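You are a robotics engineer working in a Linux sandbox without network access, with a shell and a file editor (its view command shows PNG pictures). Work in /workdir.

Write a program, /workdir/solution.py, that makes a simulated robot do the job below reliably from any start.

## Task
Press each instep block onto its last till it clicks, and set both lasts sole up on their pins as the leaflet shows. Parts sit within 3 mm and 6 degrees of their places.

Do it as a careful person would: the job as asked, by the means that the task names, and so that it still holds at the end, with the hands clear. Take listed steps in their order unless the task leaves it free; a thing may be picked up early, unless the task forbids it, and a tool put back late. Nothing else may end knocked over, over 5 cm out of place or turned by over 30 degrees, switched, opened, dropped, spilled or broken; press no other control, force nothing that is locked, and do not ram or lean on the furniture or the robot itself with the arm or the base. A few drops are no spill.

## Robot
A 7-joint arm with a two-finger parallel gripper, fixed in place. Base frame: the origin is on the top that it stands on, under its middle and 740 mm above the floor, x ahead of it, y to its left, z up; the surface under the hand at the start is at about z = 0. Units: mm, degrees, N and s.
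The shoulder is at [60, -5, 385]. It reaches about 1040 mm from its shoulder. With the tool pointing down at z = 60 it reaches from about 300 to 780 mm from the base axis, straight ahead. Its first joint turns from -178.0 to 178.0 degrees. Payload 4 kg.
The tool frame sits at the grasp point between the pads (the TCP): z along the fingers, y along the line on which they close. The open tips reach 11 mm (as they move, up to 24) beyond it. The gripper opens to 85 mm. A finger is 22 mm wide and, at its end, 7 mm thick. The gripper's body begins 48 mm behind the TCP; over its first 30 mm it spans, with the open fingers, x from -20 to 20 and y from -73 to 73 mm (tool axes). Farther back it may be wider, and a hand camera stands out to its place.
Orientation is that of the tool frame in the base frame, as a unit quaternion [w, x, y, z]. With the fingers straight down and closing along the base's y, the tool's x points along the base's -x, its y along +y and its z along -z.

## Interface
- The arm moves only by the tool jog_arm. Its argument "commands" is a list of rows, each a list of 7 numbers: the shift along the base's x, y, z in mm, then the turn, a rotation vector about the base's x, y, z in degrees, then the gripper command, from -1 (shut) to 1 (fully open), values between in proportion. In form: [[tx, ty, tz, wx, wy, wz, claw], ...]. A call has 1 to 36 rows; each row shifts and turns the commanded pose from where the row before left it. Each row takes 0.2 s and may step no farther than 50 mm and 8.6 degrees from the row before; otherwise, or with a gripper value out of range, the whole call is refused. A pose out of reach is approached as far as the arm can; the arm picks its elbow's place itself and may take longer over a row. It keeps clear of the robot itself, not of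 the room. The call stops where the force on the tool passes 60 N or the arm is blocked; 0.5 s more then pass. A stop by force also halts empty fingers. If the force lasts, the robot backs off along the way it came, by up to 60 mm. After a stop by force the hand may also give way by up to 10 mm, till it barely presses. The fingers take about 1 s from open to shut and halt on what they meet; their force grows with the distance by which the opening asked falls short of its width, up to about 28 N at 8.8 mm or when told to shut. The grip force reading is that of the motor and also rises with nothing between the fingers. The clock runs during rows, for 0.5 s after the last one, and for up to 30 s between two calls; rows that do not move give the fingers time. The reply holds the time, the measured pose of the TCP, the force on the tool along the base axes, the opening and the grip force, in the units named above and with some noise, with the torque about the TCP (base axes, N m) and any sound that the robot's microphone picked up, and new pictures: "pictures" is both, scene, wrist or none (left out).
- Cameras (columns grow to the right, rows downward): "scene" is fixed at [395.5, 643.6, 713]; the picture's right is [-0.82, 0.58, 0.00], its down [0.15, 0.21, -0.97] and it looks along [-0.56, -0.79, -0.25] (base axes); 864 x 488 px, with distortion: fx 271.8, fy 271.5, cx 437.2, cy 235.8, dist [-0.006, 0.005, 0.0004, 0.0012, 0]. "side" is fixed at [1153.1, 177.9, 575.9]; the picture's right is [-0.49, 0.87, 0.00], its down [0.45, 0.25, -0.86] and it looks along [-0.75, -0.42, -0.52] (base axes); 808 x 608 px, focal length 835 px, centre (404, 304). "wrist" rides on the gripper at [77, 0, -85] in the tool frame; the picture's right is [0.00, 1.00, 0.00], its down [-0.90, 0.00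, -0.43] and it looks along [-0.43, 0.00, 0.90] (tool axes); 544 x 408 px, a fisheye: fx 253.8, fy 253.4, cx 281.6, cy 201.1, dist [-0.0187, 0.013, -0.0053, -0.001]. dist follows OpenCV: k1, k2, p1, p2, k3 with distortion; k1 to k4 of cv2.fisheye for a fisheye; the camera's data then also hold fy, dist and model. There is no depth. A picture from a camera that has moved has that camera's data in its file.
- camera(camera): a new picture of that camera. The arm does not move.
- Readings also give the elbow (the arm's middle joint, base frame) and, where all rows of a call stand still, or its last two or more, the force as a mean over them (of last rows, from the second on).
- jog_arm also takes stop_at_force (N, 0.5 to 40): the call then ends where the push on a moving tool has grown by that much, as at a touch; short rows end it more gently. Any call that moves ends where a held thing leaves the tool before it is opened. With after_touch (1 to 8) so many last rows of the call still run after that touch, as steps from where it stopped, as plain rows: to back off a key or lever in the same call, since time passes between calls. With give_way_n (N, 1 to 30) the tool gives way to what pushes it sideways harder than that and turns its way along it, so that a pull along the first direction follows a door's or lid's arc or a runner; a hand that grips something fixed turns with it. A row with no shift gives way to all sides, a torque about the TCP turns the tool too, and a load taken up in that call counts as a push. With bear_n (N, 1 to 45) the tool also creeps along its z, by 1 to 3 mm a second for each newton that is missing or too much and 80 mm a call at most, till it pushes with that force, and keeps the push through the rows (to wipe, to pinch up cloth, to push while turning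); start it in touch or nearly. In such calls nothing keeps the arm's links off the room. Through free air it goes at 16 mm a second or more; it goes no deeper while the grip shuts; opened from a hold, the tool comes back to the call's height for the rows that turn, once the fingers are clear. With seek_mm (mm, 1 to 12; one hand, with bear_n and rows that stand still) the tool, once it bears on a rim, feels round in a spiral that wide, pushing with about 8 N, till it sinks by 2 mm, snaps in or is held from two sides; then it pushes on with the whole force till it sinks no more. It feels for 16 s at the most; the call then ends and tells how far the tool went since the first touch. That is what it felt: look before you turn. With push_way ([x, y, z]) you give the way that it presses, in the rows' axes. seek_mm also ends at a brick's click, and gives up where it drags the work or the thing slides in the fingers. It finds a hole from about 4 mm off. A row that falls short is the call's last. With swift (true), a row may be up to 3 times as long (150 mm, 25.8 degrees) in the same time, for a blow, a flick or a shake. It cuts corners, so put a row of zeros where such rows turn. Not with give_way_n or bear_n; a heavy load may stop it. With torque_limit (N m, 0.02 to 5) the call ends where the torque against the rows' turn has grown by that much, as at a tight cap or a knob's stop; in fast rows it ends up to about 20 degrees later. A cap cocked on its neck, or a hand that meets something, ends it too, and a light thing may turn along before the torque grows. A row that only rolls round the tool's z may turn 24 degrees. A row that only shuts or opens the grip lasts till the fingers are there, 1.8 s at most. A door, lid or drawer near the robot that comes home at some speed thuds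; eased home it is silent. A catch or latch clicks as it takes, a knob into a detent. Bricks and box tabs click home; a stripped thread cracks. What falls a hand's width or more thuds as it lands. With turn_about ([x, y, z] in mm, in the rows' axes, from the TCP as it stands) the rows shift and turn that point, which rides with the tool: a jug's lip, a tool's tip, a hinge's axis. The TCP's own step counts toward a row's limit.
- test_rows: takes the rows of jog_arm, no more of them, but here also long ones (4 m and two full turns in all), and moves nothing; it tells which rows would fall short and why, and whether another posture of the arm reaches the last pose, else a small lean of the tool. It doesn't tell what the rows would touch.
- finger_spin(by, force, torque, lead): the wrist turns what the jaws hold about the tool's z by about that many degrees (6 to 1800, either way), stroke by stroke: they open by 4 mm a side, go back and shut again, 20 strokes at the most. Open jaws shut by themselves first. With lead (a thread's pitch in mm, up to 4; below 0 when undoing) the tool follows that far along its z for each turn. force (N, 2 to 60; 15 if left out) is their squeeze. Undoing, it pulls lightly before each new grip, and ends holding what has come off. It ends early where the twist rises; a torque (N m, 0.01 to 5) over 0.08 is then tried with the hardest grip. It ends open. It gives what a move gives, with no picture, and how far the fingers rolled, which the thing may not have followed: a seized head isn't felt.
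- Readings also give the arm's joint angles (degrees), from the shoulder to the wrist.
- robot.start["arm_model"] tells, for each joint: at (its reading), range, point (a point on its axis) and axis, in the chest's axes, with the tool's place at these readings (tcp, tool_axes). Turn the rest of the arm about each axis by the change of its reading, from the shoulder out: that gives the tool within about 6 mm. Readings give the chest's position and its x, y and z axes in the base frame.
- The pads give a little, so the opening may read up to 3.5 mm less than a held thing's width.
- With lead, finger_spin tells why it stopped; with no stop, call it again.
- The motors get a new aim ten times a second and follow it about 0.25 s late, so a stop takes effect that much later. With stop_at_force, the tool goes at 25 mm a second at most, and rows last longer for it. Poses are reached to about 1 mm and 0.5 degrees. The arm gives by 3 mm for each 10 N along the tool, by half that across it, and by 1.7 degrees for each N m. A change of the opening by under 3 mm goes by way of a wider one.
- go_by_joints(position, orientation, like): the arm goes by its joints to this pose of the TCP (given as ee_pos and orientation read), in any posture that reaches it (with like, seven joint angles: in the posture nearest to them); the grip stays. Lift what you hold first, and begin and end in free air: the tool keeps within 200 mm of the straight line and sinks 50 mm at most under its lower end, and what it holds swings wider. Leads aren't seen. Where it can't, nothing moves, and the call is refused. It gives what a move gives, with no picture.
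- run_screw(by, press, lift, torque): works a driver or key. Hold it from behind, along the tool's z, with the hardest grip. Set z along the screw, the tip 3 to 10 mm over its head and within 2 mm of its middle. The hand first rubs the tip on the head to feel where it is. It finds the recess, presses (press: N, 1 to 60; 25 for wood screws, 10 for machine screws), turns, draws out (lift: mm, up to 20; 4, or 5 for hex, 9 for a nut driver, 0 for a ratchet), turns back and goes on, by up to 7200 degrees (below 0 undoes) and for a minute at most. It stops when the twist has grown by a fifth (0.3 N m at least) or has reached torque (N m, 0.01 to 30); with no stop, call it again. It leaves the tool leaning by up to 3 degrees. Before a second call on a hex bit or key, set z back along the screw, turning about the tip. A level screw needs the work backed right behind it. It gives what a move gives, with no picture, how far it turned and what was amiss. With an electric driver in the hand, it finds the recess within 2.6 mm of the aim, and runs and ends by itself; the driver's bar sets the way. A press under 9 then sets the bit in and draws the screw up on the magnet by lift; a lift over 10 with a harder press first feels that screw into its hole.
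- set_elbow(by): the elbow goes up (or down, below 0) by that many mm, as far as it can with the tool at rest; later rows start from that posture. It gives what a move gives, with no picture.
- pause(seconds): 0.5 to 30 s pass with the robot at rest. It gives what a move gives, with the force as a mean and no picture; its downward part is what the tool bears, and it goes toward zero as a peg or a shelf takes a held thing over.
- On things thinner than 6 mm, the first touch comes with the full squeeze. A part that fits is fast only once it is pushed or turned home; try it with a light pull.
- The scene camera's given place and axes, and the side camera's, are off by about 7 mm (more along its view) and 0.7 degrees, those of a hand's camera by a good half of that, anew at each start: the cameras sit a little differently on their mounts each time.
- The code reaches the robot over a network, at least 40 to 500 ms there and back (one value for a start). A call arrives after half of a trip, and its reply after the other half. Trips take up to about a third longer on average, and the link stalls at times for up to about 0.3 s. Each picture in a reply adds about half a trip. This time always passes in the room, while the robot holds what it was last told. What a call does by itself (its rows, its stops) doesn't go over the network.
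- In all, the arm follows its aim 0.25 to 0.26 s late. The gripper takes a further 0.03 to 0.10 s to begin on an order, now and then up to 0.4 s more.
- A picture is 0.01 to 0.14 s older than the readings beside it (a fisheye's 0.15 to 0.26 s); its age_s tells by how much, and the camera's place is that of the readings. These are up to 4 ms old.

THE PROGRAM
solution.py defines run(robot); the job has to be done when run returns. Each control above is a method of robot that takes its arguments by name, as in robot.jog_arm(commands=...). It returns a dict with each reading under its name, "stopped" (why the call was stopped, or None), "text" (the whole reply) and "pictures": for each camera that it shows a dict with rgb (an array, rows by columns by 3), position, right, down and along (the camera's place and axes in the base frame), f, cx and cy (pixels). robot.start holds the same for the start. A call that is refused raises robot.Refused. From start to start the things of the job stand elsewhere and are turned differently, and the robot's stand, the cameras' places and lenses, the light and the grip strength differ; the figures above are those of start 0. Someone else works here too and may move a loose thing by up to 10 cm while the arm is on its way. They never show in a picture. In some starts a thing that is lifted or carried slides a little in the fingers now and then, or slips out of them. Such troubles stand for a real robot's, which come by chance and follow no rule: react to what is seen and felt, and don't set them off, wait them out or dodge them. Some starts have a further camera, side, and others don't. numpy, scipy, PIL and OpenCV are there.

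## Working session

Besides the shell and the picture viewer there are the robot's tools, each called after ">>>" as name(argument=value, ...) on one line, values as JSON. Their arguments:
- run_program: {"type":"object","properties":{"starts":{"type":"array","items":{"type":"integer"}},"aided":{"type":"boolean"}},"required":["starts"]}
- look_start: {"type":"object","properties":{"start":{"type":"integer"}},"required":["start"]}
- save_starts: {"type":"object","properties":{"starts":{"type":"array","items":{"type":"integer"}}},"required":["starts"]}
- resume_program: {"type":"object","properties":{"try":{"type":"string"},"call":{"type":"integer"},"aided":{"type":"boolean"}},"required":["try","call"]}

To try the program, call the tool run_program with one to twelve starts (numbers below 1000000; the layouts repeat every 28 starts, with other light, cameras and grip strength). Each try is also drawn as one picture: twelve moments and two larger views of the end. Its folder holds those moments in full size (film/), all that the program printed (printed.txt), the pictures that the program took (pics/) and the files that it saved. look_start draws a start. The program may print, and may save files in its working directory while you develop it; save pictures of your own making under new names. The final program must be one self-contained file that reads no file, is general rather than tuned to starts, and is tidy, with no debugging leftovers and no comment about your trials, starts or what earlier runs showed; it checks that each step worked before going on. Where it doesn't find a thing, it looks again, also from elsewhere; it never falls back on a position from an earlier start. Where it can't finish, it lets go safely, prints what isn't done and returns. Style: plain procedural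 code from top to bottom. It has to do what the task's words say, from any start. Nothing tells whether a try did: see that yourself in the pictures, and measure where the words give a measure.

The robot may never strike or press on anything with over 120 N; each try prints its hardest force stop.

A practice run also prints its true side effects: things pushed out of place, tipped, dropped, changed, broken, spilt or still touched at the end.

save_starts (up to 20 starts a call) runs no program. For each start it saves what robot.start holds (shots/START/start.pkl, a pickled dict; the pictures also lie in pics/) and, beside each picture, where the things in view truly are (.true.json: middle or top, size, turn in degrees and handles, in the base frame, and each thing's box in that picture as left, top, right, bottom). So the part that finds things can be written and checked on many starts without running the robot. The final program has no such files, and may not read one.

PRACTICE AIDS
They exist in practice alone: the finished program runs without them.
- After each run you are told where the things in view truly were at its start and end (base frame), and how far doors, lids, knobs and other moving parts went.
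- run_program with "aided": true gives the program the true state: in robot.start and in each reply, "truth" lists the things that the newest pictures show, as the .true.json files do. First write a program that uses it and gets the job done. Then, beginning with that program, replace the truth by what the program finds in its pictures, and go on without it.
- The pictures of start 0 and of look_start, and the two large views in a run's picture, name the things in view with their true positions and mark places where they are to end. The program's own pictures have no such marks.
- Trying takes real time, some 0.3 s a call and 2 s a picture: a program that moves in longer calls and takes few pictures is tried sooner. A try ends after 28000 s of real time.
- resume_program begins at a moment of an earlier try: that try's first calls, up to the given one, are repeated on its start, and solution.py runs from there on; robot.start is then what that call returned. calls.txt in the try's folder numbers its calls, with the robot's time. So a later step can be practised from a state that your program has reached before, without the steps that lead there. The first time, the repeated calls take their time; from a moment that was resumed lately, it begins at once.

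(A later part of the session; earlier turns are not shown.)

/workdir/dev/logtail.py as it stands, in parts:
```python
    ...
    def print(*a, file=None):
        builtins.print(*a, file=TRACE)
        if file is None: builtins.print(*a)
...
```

View /workdir/v/b.png

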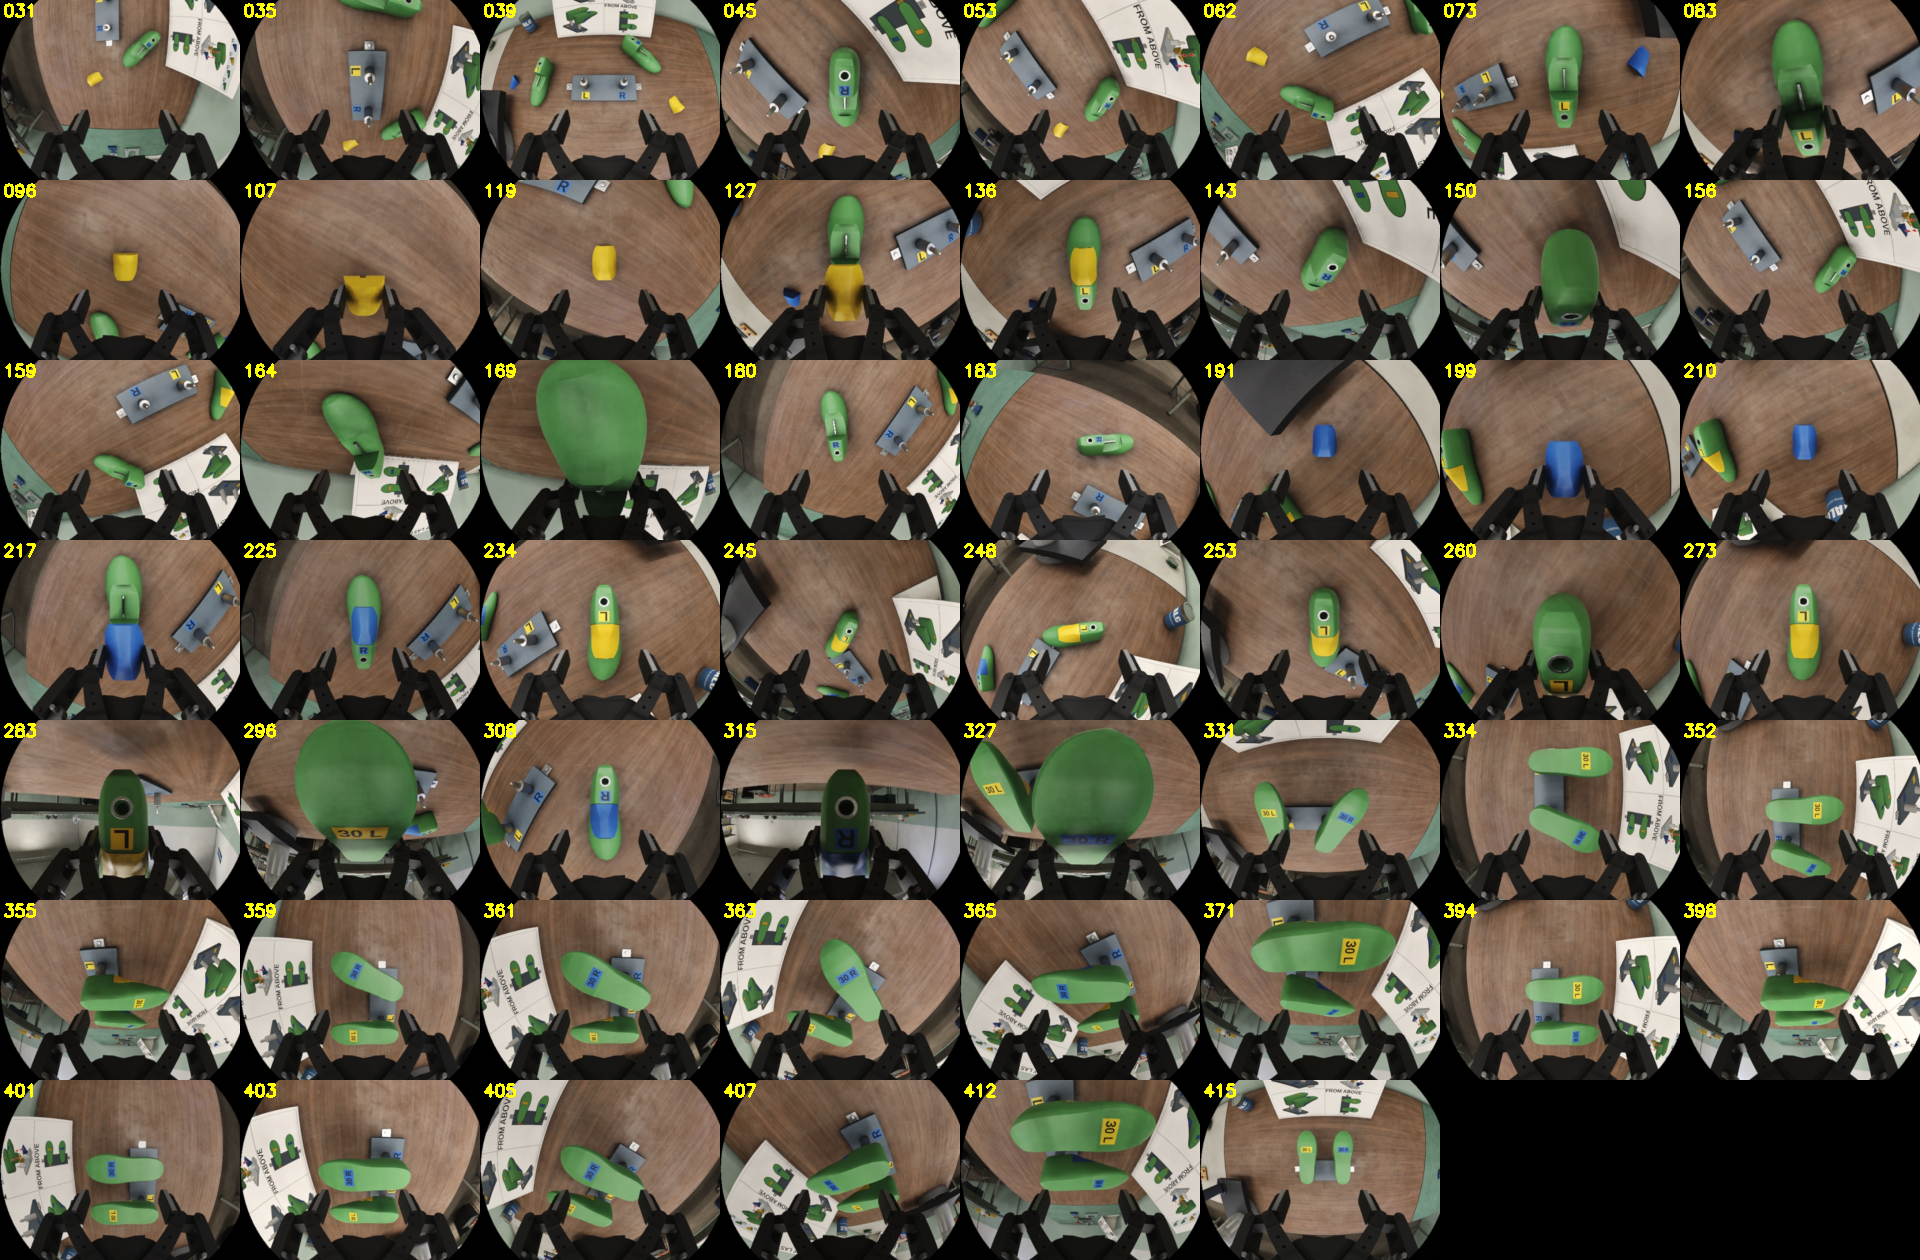

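>>> run_program(starts=[7024,7025,7026,7027,7028,7029,7030,7031,7032,7033,7034,7035], aided=false)

```text
start 7024: the program ran to its end; ended at 489 s after 175 calls; force stops 0; side effects: none; picture: runs/044_start7024/film.png
truly, at the start (base frame, mm): left last middle [595.0, 168.0, 34.0], turned 62.0 degrees; right last middle [400.0, -141.0, 34.0], turned 123.0 degrees; yellow instep block middle [157.0, -258.0, 16.0], turned -152.0 degrees; blue instep block middle [664.0, 329.0, 16.0], turned 41.0 degrees; last leaflet middle [628.0, -197.0, 133.0], turned -135.0 degrees
truly, at the end (base frame, mm): left last middle [480.0, 37.0, 87.0], turned 45.0 degrees; right last middle [394.0, -48.0, 87.0], turned 45.0 degrees; yellow instep block middle [483.0, 33.0, 68.0], turned 45.0 degrees; blue instep block middle [399.0, -51.0, 68.0], turned 45.0 degrees; last leaflet middle [628.0, -197.0, 133.0], turned -135.0 degrees

start 7025: the program ran to its end; ended at 587 s after 222 calls; force stops 0; side effects: none; picture: runs/044_start7025/film.png
truly, at the start (base frame, mm): left last middle [529.0, -18.0, 34.0], turned -131.0 degrees; right last middle [196.0, -235.0, 34.0], turned -130.0 degrees; yellow instep block middle [28.0, -251.0, 16.0], turned 169.0 degrees; blue instep block middle [800.0, -187.0, 16.0], turned -56.0 degrees; last leaflet middle [365.0, -458.0, 133.0], turned -178.0 degrees
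truly, at the end (base frame, mm): left last middle [465.0, -213.0, 87.0], turned 0.0 degrees; right last middle [346.0, -213.0, 87.0], turned 0.0 degrees; yellow instep block middle [464.0, -218.0, 68.0], turned 0.0 degrees; blue instep block middle [347.0, -218.0, 68.0], turned 0.0 degrees; last leaflet middle [365.0, -458.0, 133.0], turned -178.0 degrees
join: the right last is no longer where it was

start 7026: the program ran to its end; ended at 1080 s after 386 calls; force stops 0; side effects: none; picture: runs/044_start7026/film.png
truly, at the start (base frame, mm): left last middle [636.0, -243.0, 34.0], turned -51.0 degrees; right last middle [294.0, -84.0, 34.0], turned -13.0 degrees; yellow instep block middle [95.0, -255.0, 16.0], turned 48.0 degrees; blue instep block middle [814.0, -246.0, 16.0], turned 172.0 degrees; last leaflet middle [455.0, -479.0, 133.0], turned -174.0 degrees
truly, at the end (base frame, mm): left last middle [515.0, -263.0, 87.0], turned 0.0 degrees; right last middle [395.0, -263.0, 87.0], turned 0.0 degrees; yellow instep block middle [513.0, -268.0, 68.0], turned -1.0 degrees; blue instep block middle [396.0, -268.0, 68.0], turned 0.0 degrees; last leaflet middle [455.0, -479.0, 133.0], turned -174.0 degrees
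mount: the left last slipped out of the fingers
mount: the blue block popped off its last
let_go: the right last slipped out of the fingers
mount: the right last slipped out of the fingers
mount: the right last slipped out of the fingers
mount: the right last slid in the fingers

start 7027: the program ran to its end; ended at 532 s after 190 calls; force stops 0; side effects: none; picture: runs/044_start7027/film.png
truly, at the start (base frame, mm): left last middle [295.0, 460.0, 34.0], turned -123.0 degrees; right last middle [359.0, 46.0, 34.0], turned -32.0 degrees; yellow instep block middle [236.0, -164.0, 16.0], turned 165.0 degrees; blue instep block middle [343.0, 643.0, 16.0], turned -151.0 degrees; last leaflet middle [559.0, 341.0, 133.0], turned -91.0 degrees
truly, at the end (base frame, mm): left last middle [313.0, 365.0, 87.0], turned 90.0 degrees; right last middle [313.0, 247.0, 87.0], turned 91.0 degrees; yellow instep block middle [318.0, 364.0, 68.0], turned 91.0 degrees; blue instep block middle [318.0, 248.0, 68.0], turned 92.0 degrees; last leaflet middle [559.0, 341.0, 133.0], turned -91.0 degrees
join: the fingers missed the yellow block

start 7028: the program ran to its end; ended at 1174 s after 408 calls; force stops 0; side effects: none; picture: runs/044_start7028/film.png
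truly, at the start (base frame, mm): left last middle [606.0, -241.0, 34.0], turned 42.0 degrees; right last middle [76.0, -513.0, 34.0], turned 45.0 degrees; yellow instep block middle [346.0, -360.0, 16.0], turned -105.0 degrees; blue instep block middle [747.0, -210.0, 16.0], turned -176.0 degrees; last leaflet middle [431.0, -528.0, 133.0], turned 179.0 degrees
truly, at the end (base frame, mm): left last middle [415.0, -313.0, 87.0], turned 0.0 degrees; right last middle [296.0, -313.0, 87.0], turned 0.0 degrees; yellow instep block middle [413.0, -318.0, 68.0], turned 0.0 degrees; blue instep block middle [297.0, -318.0, 68.0], turned 1.0 degrees; last leaflet middle [431.0, -528.0, 133.0], turned 179.0 degrees
join: the blue block slipped out of the fingers
mount: the hand was stopped: stopped in row 5: the force on the tool changed by as much as was asked; the commanded pose now lies on the row's line, as far along as the tool got
mount: the blue block popped off its last
join: the blue block slipped out of the fingers
join: the blue block slipped out of the fingers
mount: the right last slipped out of the fingers
mount: the yellow block popped off its last
mount: the left last slipped out of the fingers

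start 7029: the program ran to its end; ended at 1591 s after 601 calls; force stops 0; side effects: none; picture: runs/044_start7029/film.png
truly, at the start (base frame, mm): left last middle [525.0, 200.0, 34.0], turned 69.0 degrees; right last middle [333.0, -152.0, 34.0], turned -62.0 degrees; yellow instep block middle [168.0, -240.0, 16.0], turned -115.0 degrees; blue instep block middle [511.0, 19.0, 16.0], turned 137.0 degrees; last leaflet middle [555.0, -192.0, 133.0], turned -134.0 degrees
truly, at the end (base frame, mm): left last middle [444.0, 73.0, 87.0], turned 46.0 degrees; right last middle [360.0, -11.0, 87.0], turned 45.0 degrees; yellow instep block middle [448.0, 68.0, 68.0], turned 46.0 degrees; blue instep block middle [365.0, -15.0, 68.0], turned 46.0 degrees; last leaflet middle [555.0, -192.0, 133.0], turned -134.0 degrees
join: the yellow block slipped out of the fingers
mount: the right last slipped out of the fingers
mount: the left last slipped out of the fingers
mount: the right last slipped out of the fingers
mount: the right last slipped out of the fingers
mount: the right last slipped out of the fingers
mount: the right last slipped out of the fingers
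mount: the right last slipped out of the fingers
mount: the right last is no longer where it was
mount: the right last is no longer where it was
mount: the right last is no longer where it was
mount: the right last is no longer where it was
mount: the right last is no longer where it was
mount: the right last is no longer where it was
mount: the right last is no longer where it was
check: the left last sat 3 degrees askew and has been turned

start 7030: the program ran to its end; ended at 560 s after 206 calls; force stops 0; side effects: none; picture: runs/044_start7030/film.png
truly, at the start (base frame, mm): left last middle [520.0, 57.0, 34.0], turned -130.0 degrees; right last middle [264.0, -286.0, 34.0], turned -50.0 degrees; yellow instep block middle [42.0, -226.0, 16.0], turned 6.0 degrees; blue instep block middle [539.0, 247.0, 16.0], turned -111.0 degrees; last leaflet middle [562.0, -251.0, 133.0], turned -134.0 degrees
truly, at the end (base frame, mm): left last middle [408.0, -34.0, 87.0], turned 45.0 degrees; right last middle [324.0, -118.0, 87.0], turned 45.0 degrees; yellow instep block middle [411.0, -39.0, 68.0], turned 45.0 degrees; blue instep block middle [329.0, -121.0, 68.0], turned 44.0 degrees; last leaflet middle [562.0, -251.0, 133.0], turned -134.0 degrees
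join: the fingers missed the blue block

start 7031: the program ran to its end; ended at 524 s after 203 calls; force stops 0; side effects: none; picture: runs/044_start7031/film.png
truly, at the start (base frame, mm): left last middle [717.0, -383.0, 34.0], turned 87.0 degrees; right last middle [213.0, -330.0, 34.0], turned -51.0 degrees; yellow instep block middle [4.0, -266.0, 16.0], turned 141.0 degrees; blue instep block middle [721.0, -175.0, 16.0], turned -40.0 degrees; last leaflet middle [355.0, -534.0, 133.0], turned 180.0 degrees; sealed talc tin middle [755.0, -545.0, 60.0], turned -168.0 degrees
truly, at the end (base frame, mm): left last middle [416.0, -263.0, 87.0], turned 0.0 degrees; right last middle [296.0, -263.0, 87.0], turned 0.0 degrees; yellow instep block middle [415.0, -268.0, 68.0], turned 0.0 degrees; blue instep block middle [297.0, -268.0, 68.0], turned 1.0 degrees; last leaflet middle [355.0, -534.0, 133.0], turned 180.0 degrees

start 7032: the program ran to its end; ended at 1289 s after 476 calls; force stops 0; side effects: none; picture: runs/044_start7032/film.png
truly, at the start (base frame, mm): left last middle [353.0, 145.0, 34.0], turned 168.0 degrees; right last middle [689.0, -185.0, 34.0], turned 127.0 degrees; yellow instep block middle [694.0, -330.0, 16.0], turned -170.0 degrees; blue instep block middle [473.0, 54.0, 16.0], turned -75.0 degrees; sealed talc tin middle [417.0, 424.0, 60.0], turned -33.0 degrees; last leaflet middle [692.0, 134.0, 133.0], turned -45.0 degrees
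truly, at the end (base frame, mm): left last middle [458.0, -16.0, 87.0], turned 135.0 degrees; right last middle [542.0, -100.0, 87.0], turned 135.0 degrees; yellow instep block middle [463.0, -13.0, 68.0], turned 135.0 degrees; blue instep block middle [545.0, -95.0, 68.0], turned 136.0 degrees; last leaflet middle [692.0, 134.0, 133.0], turned -45.0 degrees
join: the yellow block slipped out of the fingers
mount: the right last slipped out of the fingers
mount: the right last slipped out of the fingers
mount: the left last slipped out of the fingers
mount: the left last slipped out of the fingers
mount: the right last slipped out of the fingers
mount: the yellow block popped off its last

start 7033: the program ran to its end; ended at 1070 s after 364 calls; force stops 0; side effects: none; picture: runs/044_start7033/film.png
truly, at the start (base frame, mm): left last middle [484.0, 244.0, 34.0], turned -65.0 degrees; right last middle [305.0, -126.0, 34.0], turned 71.0 degrees; yellow instep block middle [8.0, -236.0, 16.0], turned -63.0 degrees; blue instep block middle [542.0, 142.0, 16.0], turned 55.0 degrees; last leaflet middle [558.0, -197.0, 133.0], turned -135.0 degrees
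truly, at the end (base frame, mm): left last middle [408.0, 37.0, 87.0], turned 45.0 degrees; right last middle [324.0, -47.0, 87.0], turned 45.0 degrees; yellow instep block middle [412.0, 32.0, 68.0], turned 45.0 degrees; blue instep block middle [329.0, -50.0, 68.0], turned 46.0 degrees; last leaflet middle [558.0, -197.0, 133.0], turned -135.0 degrees
join: the right last slid in the fingers
join: the yellow block slipped out of the fingers
mount: the left last slid in the fingers
let_go: the left last slipped out of the fingers
mount: the yellow block popped off its last
mount: the left last cannot be made out in the fingers

start 7034: the program ran to its end; ended at 667 s after 230 calls; force stops 0; side effects: none; picture: runs/044_start7034/film.png
truly, at the start (base frame, mm): left last middle [793.0, -322.0, 34.0], turned -114.0 degrees; right last middle [241.0, -358.0, 34.0], turned -147.0 degrees; yellow instep block middle [102.0, -281.0, 16.0], turned 119.0 degrees; blue instep block middle [397.0, -362.0, 16.0], turned -116.0 degrees; last leaflet middle [414.0, -576.0, 133.0], turned 178.0 degrees
truly, at the end (base frame, mm): left last middle [516.0, -313.0, 87.0], turned 1.0 degrees; right last middle [396.0, -313.0, 87.0], turned 0.0 degrees; yellow instep block middle [515.0, -318.0, 68.0], turned 1.0 degrees; blue instep block middle [397.0, -318.0, 68.0], turned 1.0 degrees; last leaflet middle [414.0, -576.0, 133.0], turned 178.0 degrees
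join: the left last slid in the fingers
let_go: the left last slipped out of the fingers
join: the left last slid in the fingers
mount: the left last slipped out of the fingers

start 7035: the program ran to its end; ended at 521 s after 211 calls; force stops 0; side effects: none; picture: runs/044_start7035/film.png
truly, at the start (base frame, mm): left last middle [624.0, 18.0, 34.0], turned 64.0 degrees; right last middle [333.0, -247.0, 34.0], turned 52.0 degrees; yellow instep block middle [104.0, -354.0, 16.0], turned -45.0 degrees; blue instep block middle [818.0, -247.0, 16.0], turned -139.0 degrees
truly, at the end (base frame, mm): left last middle [514.0, -213.0, 87.0], turned 0.0 degrees; right last middle [396.0, -213.0, 87.0], turned 0.0 degrees; yellow instep block middle [513.0, -218.0, 68.0], turned 0.0 degrees; blue instep block middle [397.0, -218.0, 68.0], turned 0.0 degrees; last leaflet middle [461.0, -460.0, 133.0], turned -177.0 degrees
```

```bash
cd /workdir; cmp solution.py runs/044_start7035/solution.py && echo same; grep -l "Not done" runs/044_start*/printed.txt; python - <<'E'
import cv2,numpy as np,glob
ims=[]
for d in sorted(glob.glob('runs/044_start*')):
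    im=cv2.imread(sorted(glob.glob(d+'/pics/*_wrist.png'))[-1])[40:300,100:460]
    im=np.ascontiguousarray(im); cv2.putText(im,d[-4:],(5,20),0,.7,(0,255,255),2); ims.append(im)
cv2.imwrite('v/a.png',np.vstack([np.hstack(ims[i:i+4]) for i in range(0,12,4)]))
fs=sorted(glob.glob('runs/044_start7029/pics/*_wrist.png')); print(len(fs))
ims=[]
for f in fs[-64:]:
    im=cv2.resize(cv2.imread(f),(240,180),interpolation=cv2.INTER_AREA); cv2.putText(im,f[-13:-10],(3,16),0,.55,(0,255,255),2); ims.append(im)
ims+= [ims[0]*0]*(-len(ims)%8)
cv2.imwrite('v/b.png',np.vstack([np.hstack(ims[i:i+8]) for i in range(0,len(ims),8)]))
E
```

```text
same
96
```

View /workdir/v/a.png

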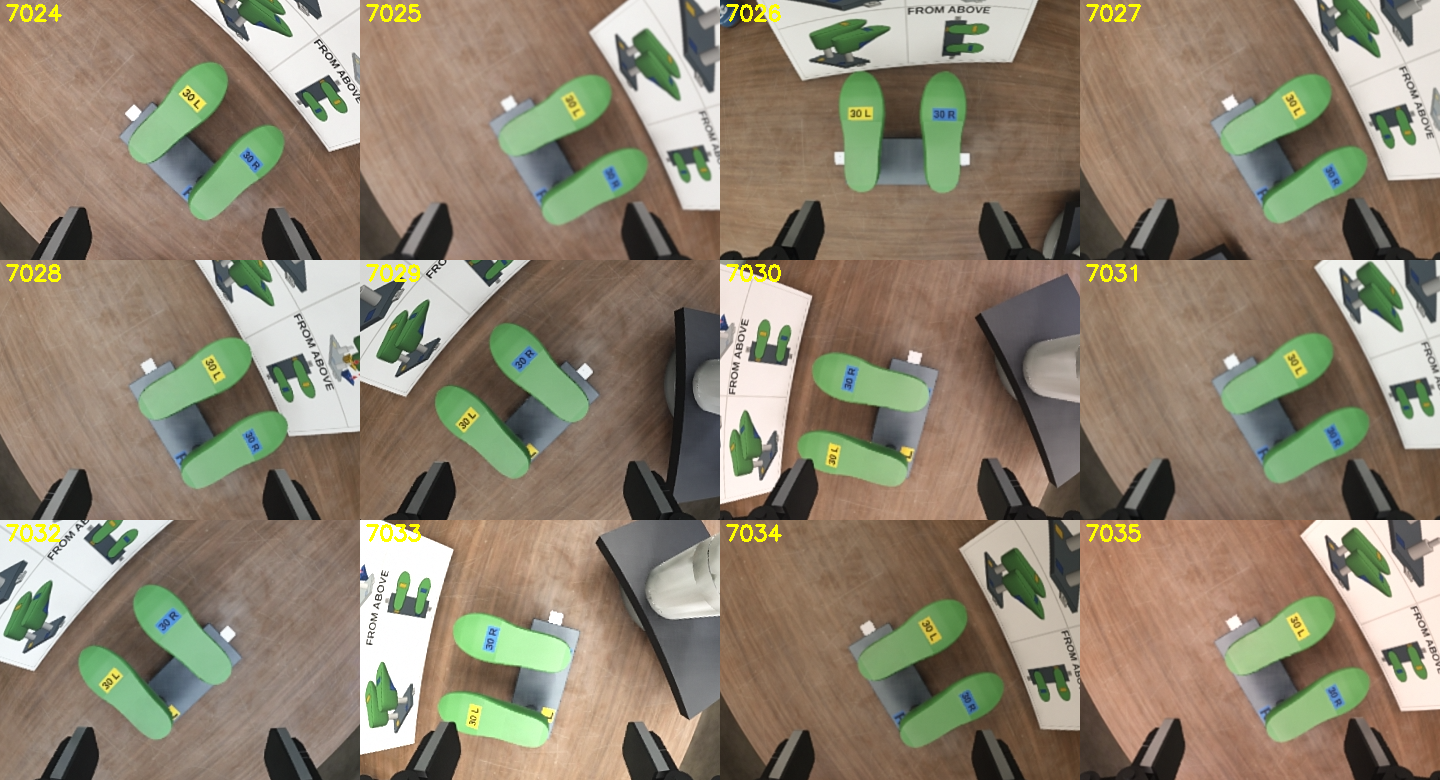

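View /workdir/v/b.png

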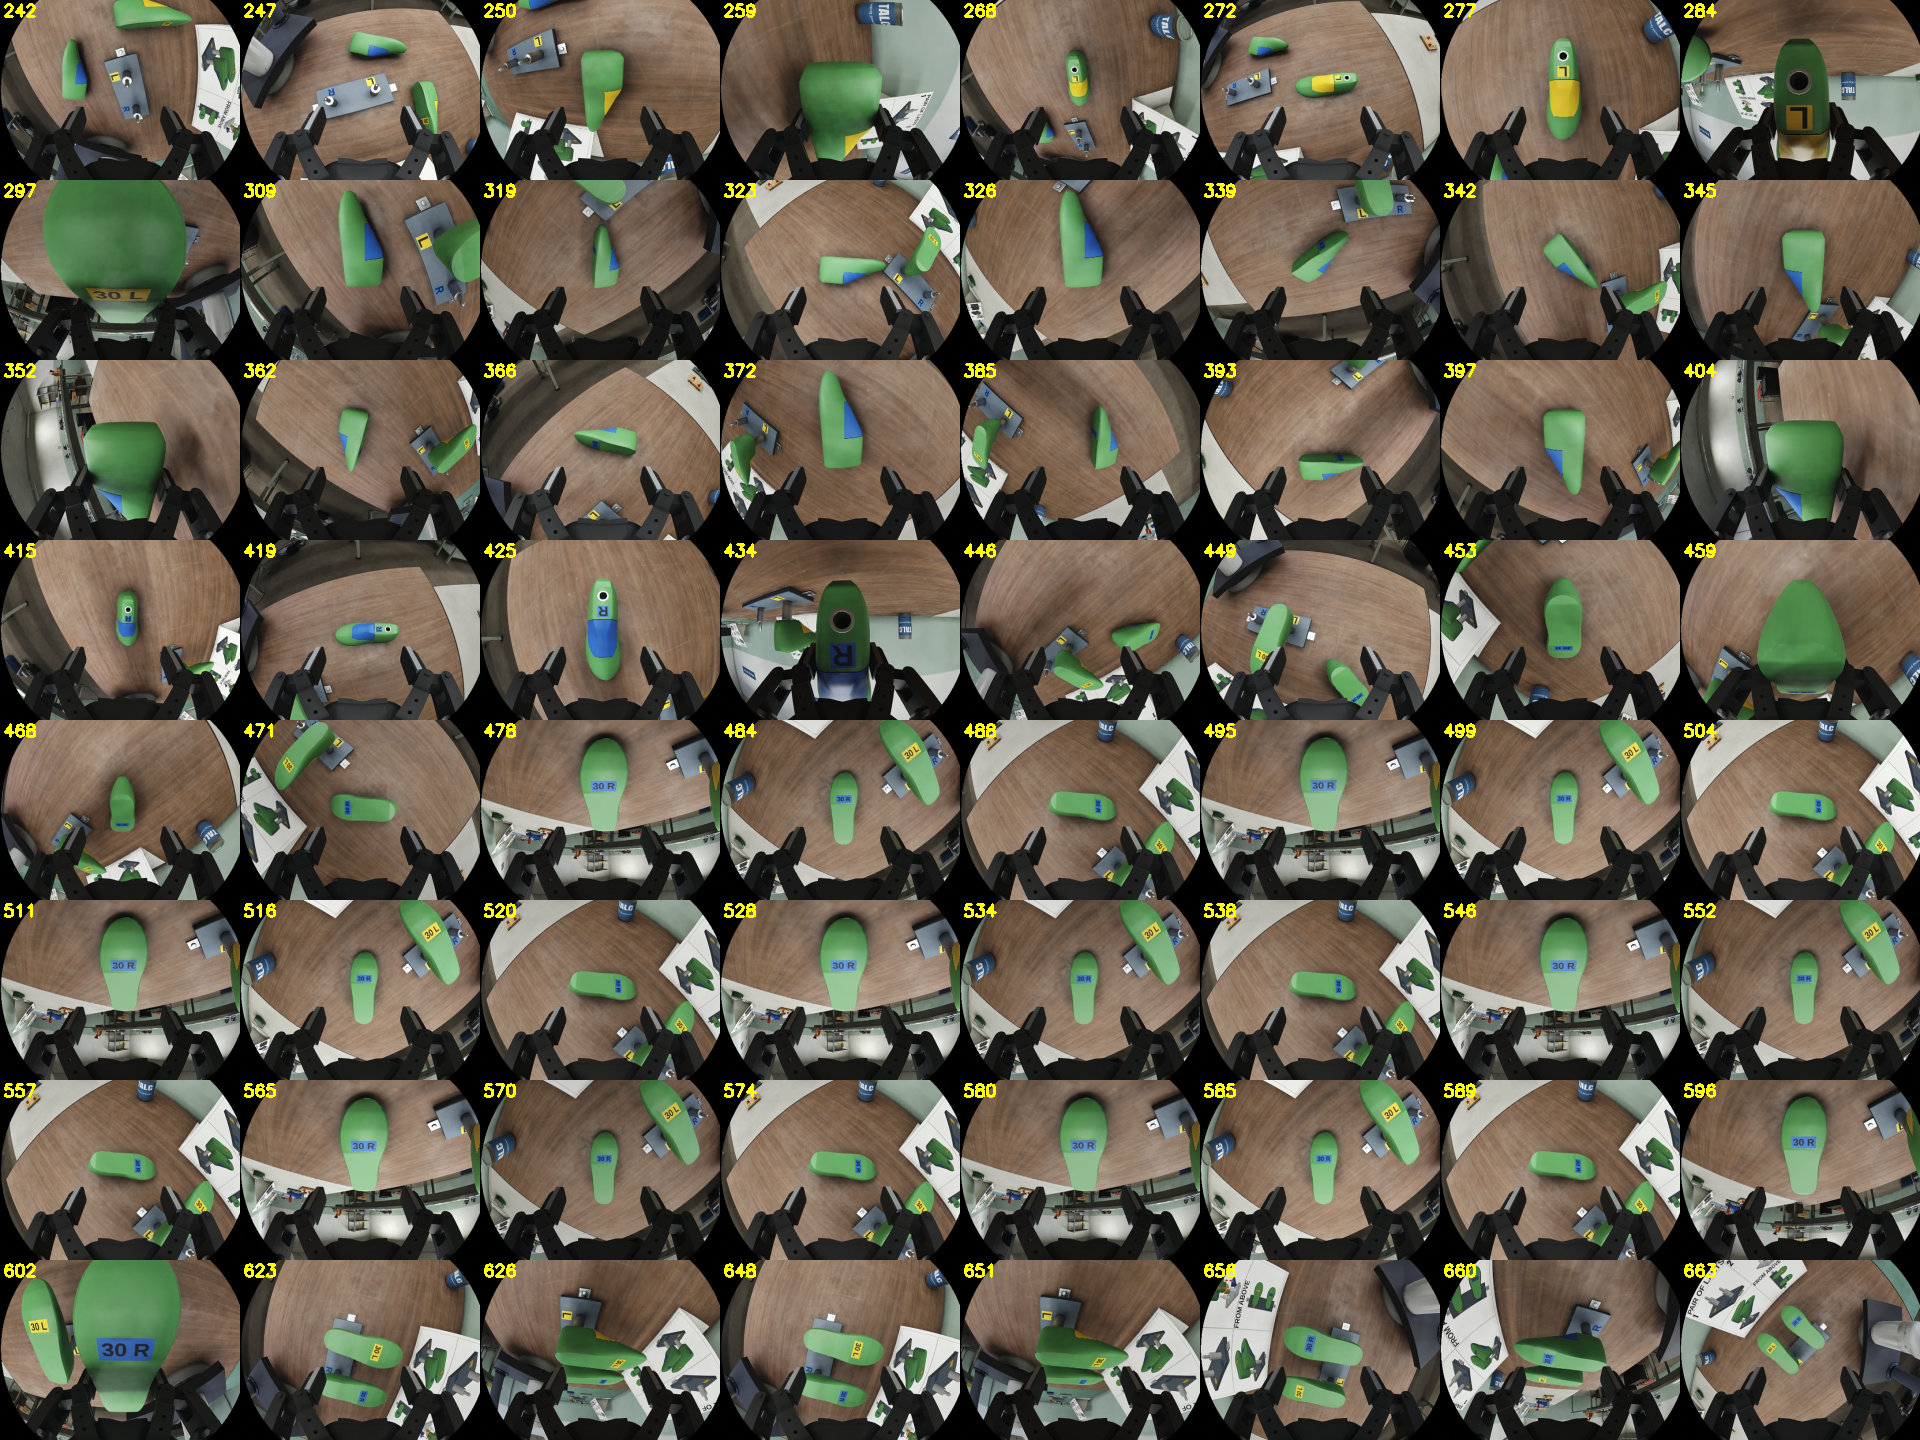

